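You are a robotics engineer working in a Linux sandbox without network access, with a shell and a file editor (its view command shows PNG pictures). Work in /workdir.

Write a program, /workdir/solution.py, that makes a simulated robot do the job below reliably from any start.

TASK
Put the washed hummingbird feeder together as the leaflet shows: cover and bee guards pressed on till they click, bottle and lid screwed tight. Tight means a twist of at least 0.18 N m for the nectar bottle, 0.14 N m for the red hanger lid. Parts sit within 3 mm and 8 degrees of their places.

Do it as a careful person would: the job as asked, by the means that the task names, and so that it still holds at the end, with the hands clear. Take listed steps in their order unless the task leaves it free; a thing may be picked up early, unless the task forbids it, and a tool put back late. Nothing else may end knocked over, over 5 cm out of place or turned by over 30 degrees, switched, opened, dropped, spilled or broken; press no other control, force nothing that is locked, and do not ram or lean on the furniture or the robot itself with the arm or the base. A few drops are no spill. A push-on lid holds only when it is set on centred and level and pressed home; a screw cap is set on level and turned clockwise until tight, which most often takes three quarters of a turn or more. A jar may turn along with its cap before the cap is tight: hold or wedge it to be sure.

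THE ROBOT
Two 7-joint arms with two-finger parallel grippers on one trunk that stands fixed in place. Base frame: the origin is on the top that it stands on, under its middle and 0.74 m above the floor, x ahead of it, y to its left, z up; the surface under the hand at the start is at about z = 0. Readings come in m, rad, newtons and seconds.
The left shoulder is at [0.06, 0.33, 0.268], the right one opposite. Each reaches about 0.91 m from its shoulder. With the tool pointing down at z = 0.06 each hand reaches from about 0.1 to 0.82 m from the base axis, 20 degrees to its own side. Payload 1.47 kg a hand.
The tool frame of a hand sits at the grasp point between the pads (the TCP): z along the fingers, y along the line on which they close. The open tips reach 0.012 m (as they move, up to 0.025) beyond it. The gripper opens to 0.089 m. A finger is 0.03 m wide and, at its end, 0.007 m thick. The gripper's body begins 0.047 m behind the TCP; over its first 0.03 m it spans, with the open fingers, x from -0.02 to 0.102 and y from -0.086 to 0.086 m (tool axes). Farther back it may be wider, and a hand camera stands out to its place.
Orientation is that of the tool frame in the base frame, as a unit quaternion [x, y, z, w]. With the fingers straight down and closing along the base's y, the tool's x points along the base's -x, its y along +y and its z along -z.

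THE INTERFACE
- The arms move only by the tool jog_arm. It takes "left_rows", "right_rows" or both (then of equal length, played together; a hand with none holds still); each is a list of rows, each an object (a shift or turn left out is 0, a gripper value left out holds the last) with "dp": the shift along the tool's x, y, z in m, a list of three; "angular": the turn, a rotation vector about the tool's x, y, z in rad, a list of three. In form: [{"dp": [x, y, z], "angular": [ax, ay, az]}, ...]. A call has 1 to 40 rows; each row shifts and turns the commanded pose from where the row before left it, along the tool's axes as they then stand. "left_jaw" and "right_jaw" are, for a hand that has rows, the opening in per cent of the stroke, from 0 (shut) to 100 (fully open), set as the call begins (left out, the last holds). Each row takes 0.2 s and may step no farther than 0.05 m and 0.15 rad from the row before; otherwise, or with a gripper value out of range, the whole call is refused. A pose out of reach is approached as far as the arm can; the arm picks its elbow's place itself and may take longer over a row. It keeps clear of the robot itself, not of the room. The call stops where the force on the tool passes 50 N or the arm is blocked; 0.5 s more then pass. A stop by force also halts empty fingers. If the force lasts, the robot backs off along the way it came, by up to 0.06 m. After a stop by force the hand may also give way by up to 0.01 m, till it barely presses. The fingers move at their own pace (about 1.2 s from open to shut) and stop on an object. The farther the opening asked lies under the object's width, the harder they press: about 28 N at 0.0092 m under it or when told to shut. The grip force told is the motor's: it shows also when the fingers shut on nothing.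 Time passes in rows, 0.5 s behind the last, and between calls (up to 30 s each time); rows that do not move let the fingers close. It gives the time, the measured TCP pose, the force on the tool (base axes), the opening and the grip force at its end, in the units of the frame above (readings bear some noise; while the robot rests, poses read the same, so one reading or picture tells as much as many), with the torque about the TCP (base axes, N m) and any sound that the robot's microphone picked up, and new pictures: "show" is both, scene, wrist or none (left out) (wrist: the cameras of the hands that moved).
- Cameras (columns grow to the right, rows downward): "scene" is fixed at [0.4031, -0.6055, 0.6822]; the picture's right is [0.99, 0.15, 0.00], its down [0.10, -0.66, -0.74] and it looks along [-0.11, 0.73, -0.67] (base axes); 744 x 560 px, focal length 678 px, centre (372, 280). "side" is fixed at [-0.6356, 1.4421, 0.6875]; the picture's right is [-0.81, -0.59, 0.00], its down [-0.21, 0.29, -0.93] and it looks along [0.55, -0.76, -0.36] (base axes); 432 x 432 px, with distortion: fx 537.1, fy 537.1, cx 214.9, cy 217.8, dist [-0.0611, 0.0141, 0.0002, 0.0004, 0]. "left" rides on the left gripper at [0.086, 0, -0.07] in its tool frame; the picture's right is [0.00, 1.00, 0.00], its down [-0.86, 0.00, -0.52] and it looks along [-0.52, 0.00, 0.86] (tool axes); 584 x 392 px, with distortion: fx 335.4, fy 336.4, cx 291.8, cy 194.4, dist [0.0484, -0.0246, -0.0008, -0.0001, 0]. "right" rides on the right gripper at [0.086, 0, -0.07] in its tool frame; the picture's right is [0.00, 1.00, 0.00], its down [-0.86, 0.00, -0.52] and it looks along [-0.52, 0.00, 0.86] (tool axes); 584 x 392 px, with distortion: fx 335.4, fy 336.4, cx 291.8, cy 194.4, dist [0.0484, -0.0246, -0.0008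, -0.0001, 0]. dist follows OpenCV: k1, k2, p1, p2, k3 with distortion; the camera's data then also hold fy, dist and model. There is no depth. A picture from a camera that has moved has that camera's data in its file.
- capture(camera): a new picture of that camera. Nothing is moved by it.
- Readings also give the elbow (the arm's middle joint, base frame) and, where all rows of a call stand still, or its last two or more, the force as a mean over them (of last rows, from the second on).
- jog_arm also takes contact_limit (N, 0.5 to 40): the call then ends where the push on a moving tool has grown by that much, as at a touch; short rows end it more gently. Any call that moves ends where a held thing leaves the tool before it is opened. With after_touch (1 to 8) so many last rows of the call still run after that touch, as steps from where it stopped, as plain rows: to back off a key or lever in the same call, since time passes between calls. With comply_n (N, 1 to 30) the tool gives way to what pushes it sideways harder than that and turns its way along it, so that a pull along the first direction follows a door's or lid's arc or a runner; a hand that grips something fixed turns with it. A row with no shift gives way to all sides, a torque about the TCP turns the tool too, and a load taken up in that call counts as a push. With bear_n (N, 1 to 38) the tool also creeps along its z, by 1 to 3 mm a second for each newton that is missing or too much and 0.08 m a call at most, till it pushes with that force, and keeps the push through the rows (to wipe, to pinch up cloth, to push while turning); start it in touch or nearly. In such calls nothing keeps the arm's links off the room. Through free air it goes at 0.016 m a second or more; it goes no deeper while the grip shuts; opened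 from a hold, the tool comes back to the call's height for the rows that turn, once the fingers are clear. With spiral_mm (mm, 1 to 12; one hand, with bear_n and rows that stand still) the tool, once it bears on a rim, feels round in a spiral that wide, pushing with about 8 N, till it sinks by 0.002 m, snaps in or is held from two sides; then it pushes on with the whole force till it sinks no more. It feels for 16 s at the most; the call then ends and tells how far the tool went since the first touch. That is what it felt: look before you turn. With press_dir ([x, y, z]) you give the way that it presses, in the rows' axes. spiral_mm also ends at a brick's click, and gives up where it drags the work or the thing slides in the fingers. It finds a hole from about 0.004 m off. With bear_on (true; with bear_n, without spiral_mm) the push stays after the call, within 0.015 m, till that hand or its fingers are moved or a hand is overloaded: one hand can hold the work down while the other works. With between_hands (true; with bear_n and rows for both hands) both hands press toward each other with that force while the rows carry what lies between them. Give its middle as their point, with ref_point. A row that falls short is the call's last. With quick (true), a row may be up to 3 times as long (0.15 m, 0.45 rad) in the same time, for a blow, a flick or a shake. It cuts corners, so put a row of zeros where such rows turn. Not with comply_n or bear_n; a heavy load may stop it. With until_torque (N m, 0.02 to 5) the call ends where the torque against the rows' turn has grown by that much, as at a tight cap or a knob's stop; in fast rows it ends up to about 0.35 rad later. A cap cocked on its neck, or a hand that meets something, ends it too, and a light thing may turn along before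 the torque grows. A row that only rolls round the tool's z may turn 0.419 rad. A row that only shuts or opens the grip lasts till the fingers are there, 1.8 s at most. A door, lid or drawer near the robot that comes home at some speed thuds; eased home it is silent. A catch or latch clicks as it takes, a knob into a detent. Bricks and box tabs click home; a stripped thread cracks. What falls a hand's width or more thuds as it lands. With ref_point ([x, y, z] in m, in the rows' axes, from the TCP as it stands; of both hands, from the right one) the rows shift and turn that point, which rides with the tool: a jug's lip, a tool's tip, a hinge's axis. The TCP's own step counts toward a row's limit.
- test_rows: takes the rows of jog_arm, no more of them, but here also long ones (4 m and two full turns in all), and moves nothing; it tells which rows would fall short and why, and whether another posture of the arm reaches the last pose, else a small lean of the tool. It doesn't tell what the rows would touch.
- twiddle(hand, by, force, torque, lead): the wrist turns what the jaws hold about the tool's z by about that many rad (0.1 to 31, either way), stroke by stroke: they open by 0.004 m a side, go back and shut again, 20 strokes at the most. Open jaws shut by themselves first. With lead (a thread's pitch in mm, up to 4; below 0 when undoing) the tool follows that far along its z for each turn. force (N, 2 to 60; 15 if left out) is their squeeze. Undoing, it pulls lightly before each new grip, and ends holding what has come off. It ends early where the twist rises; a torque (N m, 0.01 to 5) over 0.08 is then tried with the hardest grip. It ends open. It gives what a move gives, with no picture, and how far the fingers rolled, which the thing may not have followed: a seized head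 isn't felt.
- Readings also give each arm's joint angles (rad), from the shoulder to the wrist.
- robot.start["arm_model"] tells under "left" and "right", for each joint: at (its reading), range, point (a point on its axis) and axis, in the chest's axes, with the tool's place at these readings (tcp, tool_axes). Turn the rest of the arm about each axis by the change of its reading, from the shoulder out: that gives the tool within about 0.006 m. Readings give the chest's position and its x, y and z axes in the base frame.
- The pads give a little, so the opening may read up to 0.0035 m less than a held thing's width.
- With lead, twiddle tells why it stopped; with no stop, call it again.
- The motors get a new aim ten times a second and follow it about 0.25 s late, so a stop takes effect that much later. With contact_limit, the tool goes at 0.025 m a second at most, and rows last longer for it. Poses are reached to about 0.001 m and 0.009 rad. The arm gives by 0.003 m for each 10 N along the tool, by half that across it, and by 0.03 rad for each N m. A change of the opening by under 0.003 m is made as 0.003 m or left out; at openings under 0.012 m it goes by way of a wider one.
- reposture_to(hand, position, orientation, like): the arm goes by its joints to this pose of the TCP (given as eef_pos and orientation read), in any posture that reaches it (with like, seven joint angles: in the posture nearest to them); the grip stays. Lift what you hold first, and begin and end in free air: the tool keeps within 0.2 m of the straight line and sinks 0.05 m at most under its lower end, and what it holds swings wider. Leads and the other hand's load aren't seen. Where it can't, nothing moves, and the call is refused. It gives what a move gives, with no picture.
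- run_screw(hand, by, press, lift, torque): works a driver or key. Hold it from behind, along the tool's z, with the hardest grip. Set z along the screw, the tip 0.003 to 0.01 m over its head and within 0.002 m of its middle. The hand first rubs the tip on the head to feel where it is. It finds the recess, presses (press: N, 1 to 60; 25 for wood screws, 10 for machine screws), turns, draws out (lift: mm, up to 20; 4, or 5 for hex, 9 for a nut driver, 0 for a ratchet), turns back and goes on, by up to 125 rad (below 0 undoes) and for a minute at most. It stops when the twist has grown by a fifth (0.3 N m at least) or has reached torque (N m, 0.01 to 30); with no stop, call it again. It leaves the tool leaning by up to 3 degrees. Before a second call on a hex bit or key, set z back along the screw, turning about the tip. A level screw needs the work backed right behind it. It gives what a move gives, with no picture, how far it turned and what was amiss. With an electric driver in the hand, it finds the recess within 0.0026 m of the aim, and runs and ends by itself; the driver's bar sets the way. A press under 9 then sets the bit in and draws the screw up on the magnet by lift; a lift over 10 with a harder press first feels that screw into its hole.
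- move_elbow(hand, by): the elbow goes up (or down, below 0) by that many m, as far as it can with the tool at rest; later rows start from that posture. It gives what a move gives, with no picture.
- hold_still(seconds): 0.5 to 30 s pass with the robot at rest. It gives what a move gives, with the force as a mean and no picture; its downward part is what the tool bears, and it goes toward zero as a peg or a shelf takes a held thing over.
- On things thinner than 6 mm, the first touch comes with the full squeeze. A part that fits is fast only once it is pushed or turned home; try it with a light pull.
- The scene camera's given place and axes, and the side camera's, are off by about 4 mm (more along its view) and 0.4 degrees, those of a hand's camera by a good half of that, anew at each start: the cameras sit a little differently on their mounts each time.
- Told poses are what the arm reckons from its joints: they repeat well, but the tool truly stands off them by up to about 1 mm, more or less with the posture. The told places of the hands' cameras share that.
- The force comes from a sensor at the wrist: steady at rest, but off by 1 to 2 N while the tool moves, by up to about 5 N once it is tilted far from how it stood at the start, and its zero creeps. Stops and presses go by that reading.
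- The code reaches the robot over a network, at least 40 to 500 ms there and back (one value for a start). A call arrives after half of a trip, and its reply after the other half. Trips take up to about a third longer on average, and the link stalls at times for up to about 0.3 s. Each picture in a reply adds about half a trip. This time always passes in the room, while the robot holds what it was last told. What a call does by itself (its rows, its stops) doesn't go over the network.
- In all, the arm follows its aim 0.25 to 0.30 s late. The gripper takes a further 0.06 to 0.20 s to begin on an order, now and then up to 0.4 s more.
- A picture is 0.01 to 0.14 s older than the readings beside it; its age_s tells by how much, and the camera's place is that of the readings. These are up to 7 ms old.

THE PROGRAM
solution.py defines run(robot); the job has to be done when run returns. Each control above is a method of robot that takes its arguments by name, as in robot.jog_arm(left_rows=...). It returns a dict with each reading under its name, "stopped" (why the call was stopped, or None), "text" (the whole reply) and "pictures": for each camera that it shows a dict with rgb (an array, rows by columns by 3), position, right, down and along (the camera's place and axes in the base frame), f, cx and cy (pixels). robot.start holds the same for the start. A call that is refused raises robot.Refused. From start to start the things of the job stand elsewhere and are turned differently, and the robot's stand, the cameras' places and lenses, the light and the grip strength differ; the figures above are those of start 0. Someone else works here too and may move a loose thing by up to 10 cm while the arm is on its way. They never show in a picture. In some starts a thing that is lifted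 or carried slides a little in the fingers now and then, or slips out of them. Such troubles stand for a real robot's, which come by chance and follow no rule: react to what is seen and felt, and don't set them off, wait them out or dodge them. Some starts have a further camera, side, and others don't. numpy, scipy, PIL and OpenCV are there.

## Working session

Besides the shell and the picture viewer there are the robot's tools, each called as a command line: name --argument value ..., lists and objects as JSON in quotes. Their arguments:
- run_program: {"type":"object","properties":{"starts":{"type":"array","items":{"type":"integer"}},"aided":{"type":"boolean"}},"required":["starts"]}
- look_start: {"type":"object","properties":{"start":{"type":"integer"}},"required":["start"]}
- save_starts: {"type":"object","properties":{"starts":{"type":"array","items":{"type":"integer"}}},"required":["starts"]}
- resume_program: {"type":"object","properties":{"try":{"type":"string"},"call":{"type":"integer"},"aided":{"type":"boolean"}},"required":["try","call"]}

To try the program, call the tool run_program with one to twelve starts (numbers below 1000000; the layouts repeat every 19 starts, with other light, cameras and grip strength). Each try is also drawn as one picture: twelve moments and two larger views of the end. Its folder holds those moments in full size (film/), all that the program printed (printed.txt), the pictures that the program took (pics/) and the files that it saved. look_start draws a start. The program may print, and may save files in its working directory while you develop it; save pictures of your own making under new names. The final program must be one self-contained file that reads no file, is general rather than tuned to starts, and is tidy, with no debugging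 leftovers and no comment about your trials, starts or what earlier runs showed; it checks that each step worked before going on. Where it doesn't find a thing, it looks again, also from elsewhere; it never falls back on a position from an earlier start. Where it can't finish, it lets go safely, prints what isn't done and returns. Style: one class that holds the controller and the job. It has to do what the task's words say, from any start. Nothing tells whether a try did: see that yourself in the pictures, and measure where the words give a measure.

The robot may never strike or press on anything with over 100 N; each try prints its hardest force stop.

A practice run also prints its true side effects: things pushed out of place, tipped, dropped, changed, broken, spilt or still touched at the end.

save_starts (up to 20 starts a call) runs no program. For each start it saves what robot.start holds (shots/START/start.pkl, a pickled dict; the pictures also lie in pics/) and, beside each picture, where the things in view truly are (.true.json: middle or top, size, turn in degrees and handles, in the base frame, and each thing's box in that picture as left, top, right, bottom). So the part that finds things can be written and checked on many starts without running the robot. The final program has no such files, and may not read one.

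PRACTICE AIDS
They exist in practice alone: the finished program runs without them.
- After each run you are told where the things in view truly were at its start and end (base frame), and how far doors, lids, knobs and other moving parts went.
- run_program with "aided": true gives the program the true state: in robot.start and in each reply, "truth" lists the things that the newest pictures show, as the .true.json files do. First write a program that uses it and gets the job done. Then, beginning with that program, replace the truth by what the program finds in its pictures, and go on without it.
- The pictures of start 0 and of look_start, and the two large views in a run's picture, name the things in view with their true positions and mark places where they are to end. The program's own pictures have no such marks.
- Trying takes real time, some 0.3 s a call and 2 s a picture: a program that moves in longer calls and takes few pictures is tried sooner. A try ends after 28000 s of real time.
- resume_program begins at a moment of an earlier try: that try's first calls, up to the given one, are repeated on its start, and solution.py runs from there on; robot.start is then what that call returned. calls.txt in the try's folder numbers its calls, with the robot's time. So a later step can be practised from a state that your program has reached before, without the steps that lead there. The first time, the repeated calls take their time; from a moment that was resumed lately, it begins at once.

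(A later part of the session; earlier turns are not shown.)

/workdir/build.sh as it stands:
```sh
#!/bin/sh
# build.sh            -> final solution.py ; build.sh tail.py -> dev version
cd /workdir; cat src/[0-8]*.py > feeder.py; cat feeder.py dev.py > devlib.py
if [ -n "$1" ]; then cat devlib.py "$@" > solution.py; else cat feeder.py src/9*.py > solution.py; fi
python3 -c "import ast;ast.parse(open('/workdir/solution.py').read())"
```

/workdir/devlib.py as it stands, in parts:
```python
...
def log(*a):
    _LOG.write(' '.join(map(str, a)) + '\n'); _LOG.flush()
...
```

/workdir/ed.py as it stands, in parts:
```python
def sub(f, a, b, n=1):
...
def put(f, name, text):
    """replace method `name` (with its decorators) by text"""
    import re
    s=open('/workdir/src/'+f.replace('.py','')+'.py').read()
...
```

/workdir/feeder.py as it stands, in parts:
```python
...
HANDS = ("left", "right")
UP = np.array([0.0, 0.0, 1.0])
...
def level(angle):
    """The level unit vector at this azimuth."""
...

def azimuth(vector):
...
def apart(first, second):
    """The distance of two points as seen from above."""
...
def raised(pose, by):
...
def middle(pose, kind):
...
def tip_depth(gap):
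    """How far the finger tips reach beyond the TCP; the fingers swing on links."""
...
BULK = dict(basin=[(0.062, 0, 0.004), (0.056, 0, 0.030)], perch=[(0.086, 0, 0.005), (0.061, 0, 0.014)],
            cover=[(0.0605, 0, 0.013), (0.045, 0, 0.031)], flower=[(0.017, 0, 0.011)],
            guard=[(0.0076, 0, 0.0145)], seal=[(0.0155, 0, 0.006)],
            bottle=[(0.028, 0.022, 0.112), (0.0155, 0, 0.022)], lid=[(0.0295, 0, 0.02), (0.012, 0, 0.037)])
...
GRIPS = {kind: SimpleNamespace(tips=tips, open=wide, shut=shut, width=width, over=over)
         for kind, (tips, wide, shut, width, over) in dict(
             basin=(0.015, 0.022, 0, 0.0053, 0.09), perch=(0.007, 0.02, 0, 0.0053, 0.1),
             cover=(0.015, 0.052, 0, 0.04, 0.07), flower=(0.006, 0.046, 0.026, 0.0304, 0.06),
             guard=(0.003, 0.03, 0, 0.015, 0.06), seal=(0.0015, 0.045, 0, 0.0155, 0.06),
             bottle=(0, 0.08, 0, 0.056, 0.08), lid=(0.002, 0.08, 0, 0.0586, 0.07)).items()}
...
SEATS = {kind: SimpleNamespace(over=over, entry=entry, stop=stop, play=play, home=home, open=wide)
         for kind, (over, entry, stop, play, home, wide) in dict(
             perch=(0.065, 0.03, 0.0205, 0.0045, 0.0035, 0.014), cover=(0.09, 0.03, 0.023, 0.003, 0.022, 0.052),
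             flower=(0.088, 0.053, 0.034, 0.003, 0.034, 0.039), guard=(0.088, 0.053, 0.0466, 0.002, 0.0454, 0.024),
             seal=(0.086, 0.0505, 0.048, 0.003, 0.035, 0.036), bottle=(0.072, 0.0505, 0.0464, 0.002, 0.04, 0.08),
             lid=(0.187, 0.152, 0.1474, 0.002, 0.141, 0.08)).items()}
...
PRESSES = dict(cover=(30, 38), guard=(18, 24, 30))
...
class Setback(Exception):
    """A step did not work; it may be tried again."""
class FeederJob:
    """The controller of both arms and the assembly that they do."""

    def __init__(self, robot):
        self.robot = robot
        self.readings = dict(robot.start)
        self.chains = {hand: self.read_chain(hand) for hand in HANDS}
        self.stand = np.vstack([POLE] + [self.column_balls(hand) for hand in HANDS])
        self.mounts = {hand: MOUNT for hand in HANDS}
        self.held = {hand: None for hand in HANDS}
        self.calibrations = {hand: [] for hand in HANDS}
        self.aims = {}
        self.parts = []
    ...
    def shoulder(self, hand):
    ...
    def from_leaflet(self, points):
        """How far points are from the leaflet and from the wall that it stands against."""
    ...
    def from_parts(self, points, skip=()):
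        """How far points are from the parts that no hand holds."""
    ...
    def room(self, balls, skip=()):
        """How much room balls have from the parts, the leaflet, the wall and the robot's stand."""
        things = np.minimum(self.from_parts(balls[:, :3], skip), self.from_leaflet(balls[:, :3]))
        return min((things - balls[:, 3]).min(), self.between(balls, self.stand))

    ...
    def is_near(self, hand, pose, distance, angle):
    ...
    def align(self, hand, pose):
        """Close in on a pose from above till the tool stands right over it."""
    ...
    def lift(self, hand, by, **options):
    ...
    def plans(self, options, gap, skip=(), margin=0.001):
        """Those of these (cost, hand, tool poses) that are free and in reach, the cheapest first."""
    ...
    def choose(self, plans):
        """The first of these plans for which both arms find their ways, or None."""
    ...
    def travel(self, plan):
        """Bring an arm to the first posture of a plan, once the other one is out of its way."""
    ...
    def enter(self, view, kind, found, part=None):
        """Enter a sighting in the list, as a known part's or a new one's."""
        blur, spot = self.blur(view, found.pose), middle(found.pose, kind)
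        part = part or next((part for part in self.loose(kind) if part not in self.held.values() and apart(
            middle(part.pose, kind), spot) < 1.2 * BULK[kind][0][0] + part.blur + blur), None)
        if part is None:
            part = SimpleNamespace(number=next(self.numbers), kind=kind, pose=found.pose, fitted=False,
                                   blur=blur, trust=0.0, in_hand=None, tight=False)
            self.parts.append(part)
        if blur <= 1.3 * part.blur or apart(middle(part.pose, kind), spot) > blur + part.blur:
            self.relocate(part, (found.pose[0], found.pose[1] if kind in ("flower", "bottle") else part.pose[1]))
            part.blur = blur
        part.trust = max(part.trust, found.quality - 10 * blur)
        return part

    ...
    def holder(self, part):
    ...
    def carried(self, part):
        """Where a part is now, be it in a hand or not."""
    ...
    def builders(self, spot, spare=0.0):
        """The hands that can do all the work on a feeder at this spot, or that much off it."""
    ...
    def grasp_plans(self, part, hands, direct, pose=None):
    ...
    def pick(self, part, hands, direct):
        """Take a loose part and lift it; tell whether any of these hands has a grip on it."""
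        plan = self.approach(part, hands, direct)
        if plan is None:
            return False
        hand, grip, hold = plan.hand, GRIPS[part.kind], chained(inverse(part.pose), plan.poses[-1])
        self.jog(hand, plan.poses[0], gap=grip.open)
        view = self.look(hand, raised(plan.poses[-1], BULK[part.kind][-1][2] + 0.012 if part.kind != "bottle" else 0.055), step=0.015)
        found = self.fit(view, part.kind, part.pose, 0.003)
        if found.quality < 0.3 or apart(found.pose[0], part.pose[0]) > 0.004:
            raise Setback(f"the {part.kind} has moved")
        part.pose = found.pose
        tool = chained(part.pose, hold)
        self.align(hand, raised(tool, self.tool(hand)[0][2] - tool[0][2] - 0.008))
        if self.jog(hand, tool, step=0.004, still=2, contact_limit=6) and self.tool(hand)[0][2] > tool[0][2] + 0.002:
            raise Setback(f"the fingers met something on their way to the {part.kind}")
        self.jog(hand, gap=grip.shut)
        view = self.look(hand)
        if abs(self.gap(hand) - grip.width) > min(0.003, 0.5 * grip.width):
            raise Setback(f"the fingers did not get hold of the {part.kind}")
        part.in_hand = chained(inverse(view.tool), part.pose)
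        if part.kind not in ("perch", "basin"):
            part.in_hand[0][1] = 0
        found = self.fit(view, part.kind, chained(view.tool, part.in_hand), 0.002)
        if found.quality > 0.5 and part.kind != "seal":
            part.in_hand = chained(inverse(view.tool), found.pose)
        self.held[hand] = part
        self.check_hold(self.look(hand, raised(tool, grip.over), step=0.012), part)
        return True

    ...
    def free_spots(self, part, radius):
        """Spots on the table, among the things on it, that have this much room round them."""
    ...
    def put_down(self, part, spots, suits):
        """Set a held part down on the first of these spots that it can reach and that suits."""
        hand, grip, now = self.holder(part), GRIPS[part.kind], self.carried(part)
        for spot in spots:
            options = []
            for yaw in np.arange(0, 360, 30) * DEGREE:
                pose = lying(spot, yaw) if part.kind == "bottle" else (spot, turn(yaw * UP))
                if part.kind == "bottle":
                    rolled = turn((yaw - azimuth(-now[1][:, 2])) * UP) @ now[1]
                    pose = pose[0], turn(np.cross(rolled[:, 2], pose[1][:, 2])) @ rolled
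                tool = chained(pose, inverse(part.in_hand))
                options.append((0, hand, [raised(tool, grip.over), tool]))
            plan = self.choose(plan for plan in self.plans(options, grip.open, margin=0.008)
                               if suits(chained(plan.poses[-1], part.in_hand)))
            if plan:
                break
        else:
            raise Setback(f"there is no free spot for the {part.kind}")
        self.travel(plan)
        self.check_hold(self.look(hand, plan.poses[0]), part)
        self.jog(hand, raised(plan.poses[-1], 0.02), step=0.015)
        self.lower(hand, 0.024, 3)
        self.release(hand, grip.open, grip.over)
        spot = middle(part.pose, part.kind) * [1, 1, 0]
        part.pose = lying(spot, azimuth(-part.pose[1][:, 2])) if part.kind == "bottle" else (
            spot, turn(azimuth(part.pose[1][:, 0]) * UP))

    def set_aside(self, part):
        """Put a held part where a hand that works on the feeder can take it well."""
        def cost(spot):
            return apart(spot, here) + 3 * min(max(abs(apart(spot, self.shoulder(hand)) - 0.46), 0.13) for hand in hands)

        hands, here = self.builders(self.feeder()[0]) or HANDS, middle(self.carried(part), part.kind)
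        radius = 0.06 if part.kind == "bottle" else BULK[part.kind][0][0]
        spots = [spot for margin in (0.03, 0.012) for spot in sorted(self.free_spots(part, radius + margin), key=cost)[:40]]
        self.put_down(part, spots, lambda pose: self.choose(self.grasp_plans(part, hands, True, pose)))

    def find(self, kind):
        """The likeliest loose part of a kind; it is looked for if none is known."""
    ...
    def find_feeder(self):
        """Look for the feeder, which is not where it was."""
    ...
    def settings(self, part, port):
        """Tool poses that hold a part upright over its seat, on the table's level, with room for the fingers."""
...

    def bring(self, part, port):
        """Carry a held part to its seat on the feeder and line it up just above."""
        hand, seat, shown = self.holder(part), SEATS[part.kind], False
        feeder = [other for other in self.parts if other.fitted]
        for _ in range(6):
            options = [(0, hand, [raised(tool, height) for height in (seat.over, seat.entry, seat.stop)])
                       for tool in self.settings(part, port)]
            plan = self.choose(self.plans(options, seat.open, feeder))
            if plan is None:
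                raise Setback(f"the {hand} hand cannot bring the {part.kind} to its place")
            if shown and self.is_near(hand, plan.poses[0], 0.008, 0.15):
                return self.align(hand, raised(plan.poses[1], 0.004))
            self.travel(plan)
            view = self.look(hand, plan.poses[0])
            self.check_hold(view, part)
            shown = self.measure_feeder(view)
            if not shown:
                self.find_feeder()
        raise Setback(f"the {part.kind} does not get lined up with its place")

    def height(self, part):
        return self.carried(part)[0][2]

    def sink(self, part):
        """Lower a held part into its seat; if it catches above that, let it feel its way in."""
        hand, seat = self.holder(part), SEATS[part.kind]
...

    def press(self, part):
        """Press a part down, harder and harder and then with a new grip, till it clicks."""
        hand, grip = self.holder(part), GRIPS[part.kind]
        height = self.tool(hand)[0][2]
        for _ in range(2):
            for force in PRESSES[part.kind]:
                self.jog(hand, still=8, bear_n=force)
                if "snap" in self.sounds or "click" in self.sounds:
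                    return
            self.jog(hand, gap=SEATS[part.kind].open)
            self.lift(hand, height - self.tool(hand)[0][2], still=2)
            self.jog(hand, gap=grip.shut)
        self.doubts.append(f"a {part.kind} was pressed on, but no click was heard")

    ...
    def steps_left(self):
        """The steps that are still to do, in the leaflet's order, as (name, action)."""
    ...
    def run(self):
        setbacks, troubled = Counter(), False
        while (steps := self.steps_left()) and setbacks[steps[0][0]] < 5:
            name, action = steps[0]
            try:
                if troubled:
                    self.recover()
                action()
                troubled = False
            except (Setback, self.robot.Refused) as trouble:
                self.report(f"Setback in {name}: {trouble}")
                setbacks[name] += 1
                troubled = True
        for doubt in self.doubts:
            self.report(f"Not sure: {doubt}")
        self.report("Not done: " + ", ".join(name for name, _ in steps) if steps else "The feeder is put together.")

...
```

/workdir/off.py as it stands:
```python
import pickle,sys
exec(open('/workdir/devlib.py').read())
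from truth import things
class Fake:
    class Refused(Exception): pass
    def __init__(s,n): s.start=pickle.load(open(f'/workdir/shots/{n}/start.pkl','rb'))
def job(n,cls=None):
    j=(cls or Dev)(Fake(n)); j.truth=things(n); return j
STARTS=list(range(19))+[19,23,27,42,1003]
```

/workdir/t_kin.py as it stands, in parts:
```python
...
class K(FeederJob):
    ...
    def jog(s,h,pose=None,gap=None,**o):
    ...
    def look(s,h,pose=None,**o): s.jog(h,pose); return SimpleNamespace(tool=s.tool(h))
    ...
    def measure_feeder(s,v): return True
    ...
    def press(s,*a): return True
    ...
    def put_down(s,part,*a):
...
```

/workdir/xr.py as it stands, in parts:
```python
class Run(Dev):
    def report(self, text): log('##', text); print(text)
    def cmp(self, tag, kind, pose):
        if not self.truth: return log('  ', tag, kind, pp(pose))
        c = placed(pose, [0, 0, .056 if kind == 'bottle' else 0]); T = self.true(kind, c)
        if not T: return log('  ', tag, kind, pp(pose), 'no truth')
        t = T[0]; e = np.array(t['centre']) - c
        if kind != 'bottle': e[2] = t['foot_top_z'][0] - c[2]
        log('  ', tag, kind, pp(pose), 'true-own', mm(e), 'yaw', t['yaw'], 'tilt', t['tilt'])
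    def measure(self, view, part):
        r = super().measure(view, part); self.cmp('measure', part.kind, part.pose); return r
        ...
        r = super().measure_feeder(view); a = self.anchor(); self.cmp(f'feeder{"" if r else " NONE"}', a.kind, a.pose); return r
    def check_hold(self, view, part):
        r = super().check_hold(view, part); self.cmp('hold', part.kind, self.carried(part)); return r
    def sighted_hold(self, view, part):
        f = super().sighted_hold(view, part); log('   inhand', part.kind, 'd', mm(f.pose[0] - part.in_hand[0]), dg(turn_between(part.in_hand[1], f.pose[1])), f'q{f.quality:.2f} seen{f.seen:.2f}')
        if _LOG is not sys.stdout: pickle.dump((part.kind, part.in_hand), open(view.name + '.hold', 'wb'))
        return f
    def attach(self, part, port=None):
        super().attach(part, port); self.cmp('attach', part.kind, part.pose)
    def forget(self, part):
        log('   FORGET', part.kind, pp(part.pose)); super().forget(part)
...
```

```bash
cd /workdir && cat > p2.py <<'E'
from ed import *
put('50_hold','check_hold','''    def check_hold(self, view, part):
        """See how a part now sits in the fingers; tell whether that is known well enough to fit it."""
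        if part.kind not in ("perch", "basin", "bottle"):
            return self.steadiness(view, part) > -0.05
        found = self.sighted_hold(view, part)
        if found.quality > 0.45:
            part.in_hand = found.pose
        return found.quality > 0.35
''')
sub('50_hold','''        self.held[hand] = part
        self.check_hold(self.look(hand, raised(tool, grip.over), step=0.012), part)
''','''        self.held[hand], part.gripped = part, view
        if not self.check_hold(self.look(hand, raised(tool, grip.over), step=0.012), part) and direct:
            raise Setback(f"the {part.kind} has slid in the fingers")
''')
sub('40_find','in_hand=None, tight=False)','in_hand=None, gripped=None, tight=False)')
sub('00_head','flower=(0.006, 0.046,','flower=(0.002, 0.046,')
sub('00_head','guard=(0.003, 0.03,','guard=(0.0015, 0.03,')
put('60_steps','bring','''    def bring(self, part, port):
        """Carry a held part to its seat on the feeder and line it up just above."""
        hand, seat, shown = self.holder(part), SEATS[part.kind], False
        feeder = [other for other in self.parts if other.fitted]
        for _ in range(7):
            # The camera looks almost level past the bottle; it sees the feeder only from farther back.
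            back = 0.065 * (part.kind == "bottle" and not shown)
            options = [(0, hand, [(tool[0] + seat.over * UP - back * level(azimuth(tool[1][:, 2])), tool[1]),
                                  raised(tool, seat.entry), raised(tool, seat.stop)])
                       for tool in self.settings(part, port)]
            plan = self.choose(self.plans(options, seat.open, feeder))
            if plan is None:
                raise Setback(f"the {hand} hand cannot bring the {part.kind} to its place")
            if shown and self.is_near(hand, plan.poses[0], 0.008, 0.15):
                return self.align(hand, raised(plan.poses[1], 0.004))
            self.travel(plan)
            view = self.look(hand, plan.poses[0])
            if not self.check_hold(view, part):
                raise Setback(f"the {part.kind} has slid in the fingers")
            if back or part.kind != "bottle":
                shown = self.measure_feeder(view)
            if not shown:
                self.find_feeder()
        raise Setback(f"the {part.kind} does not get lined up with its place")
''')
put('60_steps','press','''    def press(self, part):
        """Grip a part anew, higher up, and press it down harder and harder till it clicks."""
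        hand, grip, seat = self.holder(part), GRIPS[part.kind], SEATS[part.kind]
        for _ in range(2):
            self.jog(hand, gap=seat.open)
            self.lift(hand, seat.stop + grip.tips + 0.002 + tip_depth(grip.width) - self.tool(hand)[0][2], still=1)
            self.jog(hand, gap=grip.shut)
            for force in PRESSES[part.kind]:
                self.jog(hand, still=8, bear_n=force)
                if "snap" in self.sounds or "click" in self.sounds:
                    return
        self.doubts.append(f"a {part.kind} was pressed on, but no click was heard")
''')
sub('15_room','''        """How much room balls have from the parts, the leaflet, the wall and the robot's stand."""
        things = np.minimum(self.from_parts(balls[:, :3], skip), self.from_leaflet(balls[:, :3]))
''','''        """How much room balls have from the parts, the leaflet, the wall, the robot's stand
        and, but for the small ones of the finger tips, the table."""
        table = np.where(balls[:, 3] > 0.015, balls[:, 2], np.inf)
        things = np.min([self.from_parts(balls[:, :3], skip), self.from_leaflet(balls[:, :3]), table], axis=0)
''')
put('50_hold','set_aside','''    def set_aside(self, part):
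        """Put a held part where a hand that works on the feeder can take it well."""
        def cost(spot):
            reach = min(max(abs(apart(spot, self.shoulder(hand)) - 0.46), 0.13) for hand in hands)
            return apart(spot, here) + 3 * reach + 2 * max(0.28 - spot[0], 0)

        hands, here = self.builders(self.feeder()[0]) or HANDS, middle(self.carried(part), part.kind)
        radius = 0.06 if part.kind == "bottle" else BULK[part.kind][0][0]
        spots = [spot for margin in (0.03, 0.012) for spot in sorted(self.free_spots(part, radius + margin), key=cost)[:40]]
        self.put_down(part, spots, lambda pose: self.choose(self.grasp_plans(part, hands, True, pose)))
''')
sub('50_hold','''        spot = middle(part.pose, part.kind) * [1, 1, 0]
''','''        spot, part.blur = middle(part.pose, part.kind) * [1, 1, 0], 0.007
''')
sub('60_steps','''        setbacks, troubled = Counter(), False
        while (steps := self.steps_left()) and setbacks[steps[0][0]] < 5:''','''        setbacks, troubled = Counter(), False
        while (steps := self.steps_left()) and setbacks[steps[0][0]] < 8:''')
s=open('xr.py').read()
s=s.replace("""        r = super().check_hold(view, part); self.cmp('hold', part.kind, self.carried(part)); return r
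""","""        if _LOG is not sys.stdout: pickle.dump((part.kind, part.in_hand, part.gripped.name), open(view.name + '.hold', 'wb'))
        r = super().check_hold(view, part); self.cmp('hold', part.kind, self.carried(part)); return r
    def steadiness(self, view, part):
        r = super().steadiness(view, part); log('   inhand', part.kind, f'steady {r:.2f}'); return r
""").replace("""        if _LOG is not sys.stdout: pickle.dump((part.kind, part.in_hand), open(view.name + '.hold', 'wb'))
""","")
open('xr.py','w').write(s)
E
python3 p2.py && cat kin.sh && sed -n 1,200p t_kin.py | head -70
```

```text
cd /workdir; ./build.sh xb.py; (timeout 550 python3 t_kin.py 0 1 2 3 4 5 6 7 8 > /tmp/a.txt 2>&1 & timeout 550 python3 t_kin.py 9 10 11 12 13 14 15 16 17 18 > /tmp/b.txt 2>&1; wait); cat /tmp/a.txt /tmp/b.txt | sed 's/<The feeder is put together.>/OK/; s/<Not done.*/FAIL/'
exec(open('/workdir/off.py').read())
AX={}
def bottle_yaw(n):
    j=job(n); best=None
    for c in('left','right','scene'):
        v=j.view(j.readings['pictures'][c],c if c in HANDS else None); m=j.fit_unturned(v,'bottle',np.array(j.true('bottle')[0]['centre']))
        if best is None or m.quality*m.seen>best.quality*best.seen: best=m
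    return best.pose
class K(FeederJob):
    def __init__(s,robot,n,shift=None):
        super().__init__(robot); s.n=n; s.out=[]; s.hops=0; s.worst=(1,''); s.where=''
    def setq(s,h,q):
        p,R=s.forward(h,q)[0]; s.readings[h+'_eef_pos']=p; s.readings[h+'_orientation']=Rotation.from_matrix(R).as_quat(); s.readings[h+'_joint angles']=q
    def note(s,h):
        b=s.robot_balls(h); o=s.between(b,s.robot_balls(HANDS[h=='left'])); w=(s.from_leaflet(b[:,:3])-b[:,3]).min(); st=s.between(b[3:],s.stand)
        for v,t in((o-.02,'other'),(w+(s.hops<1),'leaf'),(st,'stand')):
            if v<s.worst[0]: s.worst=(round(float(v),3),t,s.where)
    def swing(s,h,q):
        for a in s.sweep(h,s.joints(h),q): s.setq(h,a); s.note(h)
        s.hops+=1
    def jog(s,h,pose=None,gap=None,**o):
        if gap is not None: s.readings[h+'_finger_gap']=max(gap,s.width if gap<.027 and s.width and not(gap in(.02,.022,.014,.024)) else 0)
        if pose is not None:
            q=s.solve(h,pose,near=s.joints(h))
            if q is None: s.out.append(f'JOGFAIL({s.where})'); return
            s.setq(h,q); s.note(h)
    width=0
    def roll(s,h,a,step,**o):
        q=s.joints(h); q[6]+=a*np.sign(s.forward(h,q)[2][6]@s.tool(h)[1][:,2])
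        if abs(q[6])>3.0: s.out.append('J7!')
        s.swing(h,q); s.hops-=1
    def look(s,h,pose=None,**o): s.jog(h,pose); return SimpleNamespace(tool=s.tool(h))
    open_look=look
    def survey(s):
        d=job(s.n); T=[t for t in d.truth if t['name']=='leaflet'][0]; s.note_leaflet((np.r_[T['centre'][:2],0],turn(T['yaw']*DEGREE*UP))); s.parts=[]
        for k in COUNT:
            for t in d.true(k): s.parts.append(SimpleNamespace(number=next(s.numbers),kind=k,pose=bottle_yaw(s.n) if k=='bottle' else d.true_pose(t),fitted=False,blur=0,trust=1,in_hand=None,tight=False))
        s.tabletop+=[p.pose[0] for p in s.parts]+list(placed(s.leaflet, grid((-1, 1), (0,), (0,)) * LEAFLET))
        if len(s.parts)!=14: s.out.append(f'only{len(s.parts)}')
        for spot in ((.3,.1,0),(.7,0,0),(.4,-.3,0),(.1,.2,0)):
            if s.from_leaflet(np.array([spot]))[0]>0 and s.peer(np.array(spot)) is None: s.out.append(f'nopeer{spot}')
    def search(s,done,near): return done()
    def measure(s,v,p): s.width=GRIPS[p.kind].width; s.where=p.kind
    def measure_feeder(s,v): return True
    def take_hold(s,*a): pass
    def fit(s,v,k,pose,*a): return SimpleNamespace(pose=pose,quality=1,seen=1)
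    def spokes(s,v,pose): return pose
    def press(s,*a): return True
    def sink(s,part): s.lift(s.holder(part),SEATS[part.kind].stop-s.height(part))
    def screw_in(s,h,k): s.roll(h,4.4,0); return 4.4
    def tighten(s,*a): pass
    def pick(s,part,hands,direct):
        r=super().pick(part,hands,direct)
        if r:
            h=s.holder(part); t=dg(np.arccos(-s.tool(h)[1][2,2]))
            s.out.append(f"{part.kind[:2]}{h[0].upper()}"+('' if direct else f'[stage t{t:.0f}]'))
        return r
    def put_down(s,part,*a):
        p=s.carried(part)[0]; super().put_down(part,*a); s.out.append(f'(->{np.round(part.pose[0][:2],2)} d{apart(p,part.pose[0]):.2f})')
    def report(s,t): s.out.append('<'+t+'>')
for n in map(int,sys.argv[1:] or range(19)):
    t0=time.time(); k=K(Fake(n),n); k.run(); print(n,f'{time.time()-t0:.0f}s hops{k.hops}',k.worst,' '.join(k.out),flush=True)
```

```bash
cd /workdir && sed -i 's/    def take_hold(s,\*a): pass/    def take_hold(s,*a): pass\n    def check_hold(s,*a): return True/' t_kin.py && sh kin.sh | cut -c1-250; ./build.sh xr.py
```

```text
0 5s hops54 (0.005, 'other', 'guard') peL coL flL flL flL flL guL guR guR guR seR boR liR OK
1 5s hops60 (0.019, 'leaf', 'flower') baL (->[0.4  0.18] d0.03) peL coR flL flL flL flL guL guL guL guL seL boR liL OK
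2 7s hops65 (0.029, 'other', 'lid') peL coL flL flL flL flL guL guL guL guR[stage t0] (->[0.32 0.12] d0.11) guL seL boR[stage t0] (->[ 0.3 -0.1] d0.03) boL liL OK
3 4s hops57 (0.023, 'leaf', 'guard') peL coL flL flL flL flL guL guL guL guL seL boL liL OK
4 8s hops77 (0.019, 'leaf', 'guard') baR (->[ 0.58 -0.02] d0.02) peL coR[stage t33] (->[ 0.64 -0.22] d0.21) coR flR flL flL flL guL[stage t12] (->[0.62 0.14] d0.13) guL guL guL guL seL boR liL[stage t33] (->[0.62 0.14] d0.25) liL OK
5 5s hops57 (0.012, 'leaf', 'flower') peL coL flL flL flR flL guL guL guL guL seL boL[stage t0] (->[ 0.34 -0.16] d0.26) boL liL OK
6 8s hops67 (0.016, 'leaf', 'flower') peL coL flL flL flL flR guL guL guL[stage t12] (->[0.6 0.1] d0.15) guL guL[stage t45] (->[0.6 0.1] d0.28) guL seR[stage t22] (->[ 0.62 -0.16] d0.20) seR boR[stage t0] (->[ 0.68 -0.12] d0.06) boR liR OK
7 4s hops61 (0.018, 'stand', 'bottle') peR coR flL flL flL flL guL guL guR guR seR boR liR OK
8 6s hops62 (0.007, 'other', 'flower') peL coL flR[stage t0] (->[0.3 0.1] d0.19) flL flL flL flL guL guL guL guL seL boR[stage t0] (->[ 0.35 -0.12] d0.05) boL liL OK
9 7s hops70 (0.012, 'leaf', 'guard') peL coR flR flR flR flR guL guR guL guL[stage t22] (->[0.62 0.14] d0.21) guL seR boR[stage t0] (->[ 0.64 -0.27] d0.03) boR liL OK
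10 5s hops68 (0.033, 'leaf', 'flower') baL (->[ 0.28 -0.02] d0.29) peL coR flR flL flL flL guL guL guL guL seL boR liR OK
11 7s hops75 (0.014, 'leaf', 'guard') peL[stage t0] (->[0.32 0.36] d0.05) peR coR flR flL[stage t0] (->[0.38 0.16] d0.17) flR flL[stage t0] (->[0.38 0.16] d0.23) flR flL[stage t0] (->[0.38 0.16] d0.29) flR guR guR guR guR seR boR liR OK
12 8s hops77 (0.008, 'stand', 'seal') baL (->[0.4  0.36] d0.04) peL coL flL flL flL flL guL guL guR[stage t0] (->[0.34 0.16] d0.16) guL guL seL[stage t45] (->[ 0.28 -0.04] d0.20) seL boR[stage t0] (->[ 0.43 -0.12] d0.02) boL liL OK
13 9s hops72 (-0.003, 'other', 'flower') peL coL flL flR flR flR guR guL guL[stage t33] (->[0.6 0.1] d0.25) guL guL[stage t33] (->[0.6  0.12] d0.23) guL seL[stage t22] (->[ 0.6 -0.1] d0.18) seL boR liR OK
14 24s hops65 (0.011, 'other', 'flower') peL coL flL flL flL flR[stage t55] (->[0.4  0.16] d0.33) flL guL guL guL guL seR[stage t12] (->[ 0.64 -0.2 ] d0.13) seR boL liL OK
15 7s hops71 (0.0, 'leaf', '') peL[stage t22] (->[ 0.3  -0.08] d0.54) peL coL flL flL flL flR[stage t22] (->[ 0.62 -0.16] d0.20) flR guR guR guL guL seL boR liR OK
16 5s hops57 (0.012, 'stand', 'seal') baL (->[0.38 0.34] d0.09) peL coR[stage t0] (->[0.3  0.14] d0.11) coL flL flL flL flL guL guL guL guL seL boL liL OK
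17 4s hops53 (0.014, 'leaf', 'flower') peL coL flL flL flL flL guL guL guL guR seR boR liL OK
18 7s hops64 (0.003, 'stand', 'guard') baL (->[0.32 0.2 ] d0.09) peL coL flL flL flL flL guL guL guL[stage t45] (->[ 0.28 -0.2 ] d0.20) guL guR seR boR liR OK
```

```bash
cd /workdir && python3 - <<'E'
from ed import *
sub('60_steps','setbacks[steps[0][0]] < 8:','setbacks[steps[0][0]] < self.TRIES:')
sub('10_arm','''    """The controller of both arms and the assembly that they do."""
''','''    """The controller of both arms and the assembly that they do."""

    TRIES = 8
''')
s=open('xr.py').read().replace('class Run(Dev):\n','class Run(Dev):\n    TRIES = 3\n'); open('xr.py','w').write(s)
E
./build.sh xr.py
```

```text
(no output)
```

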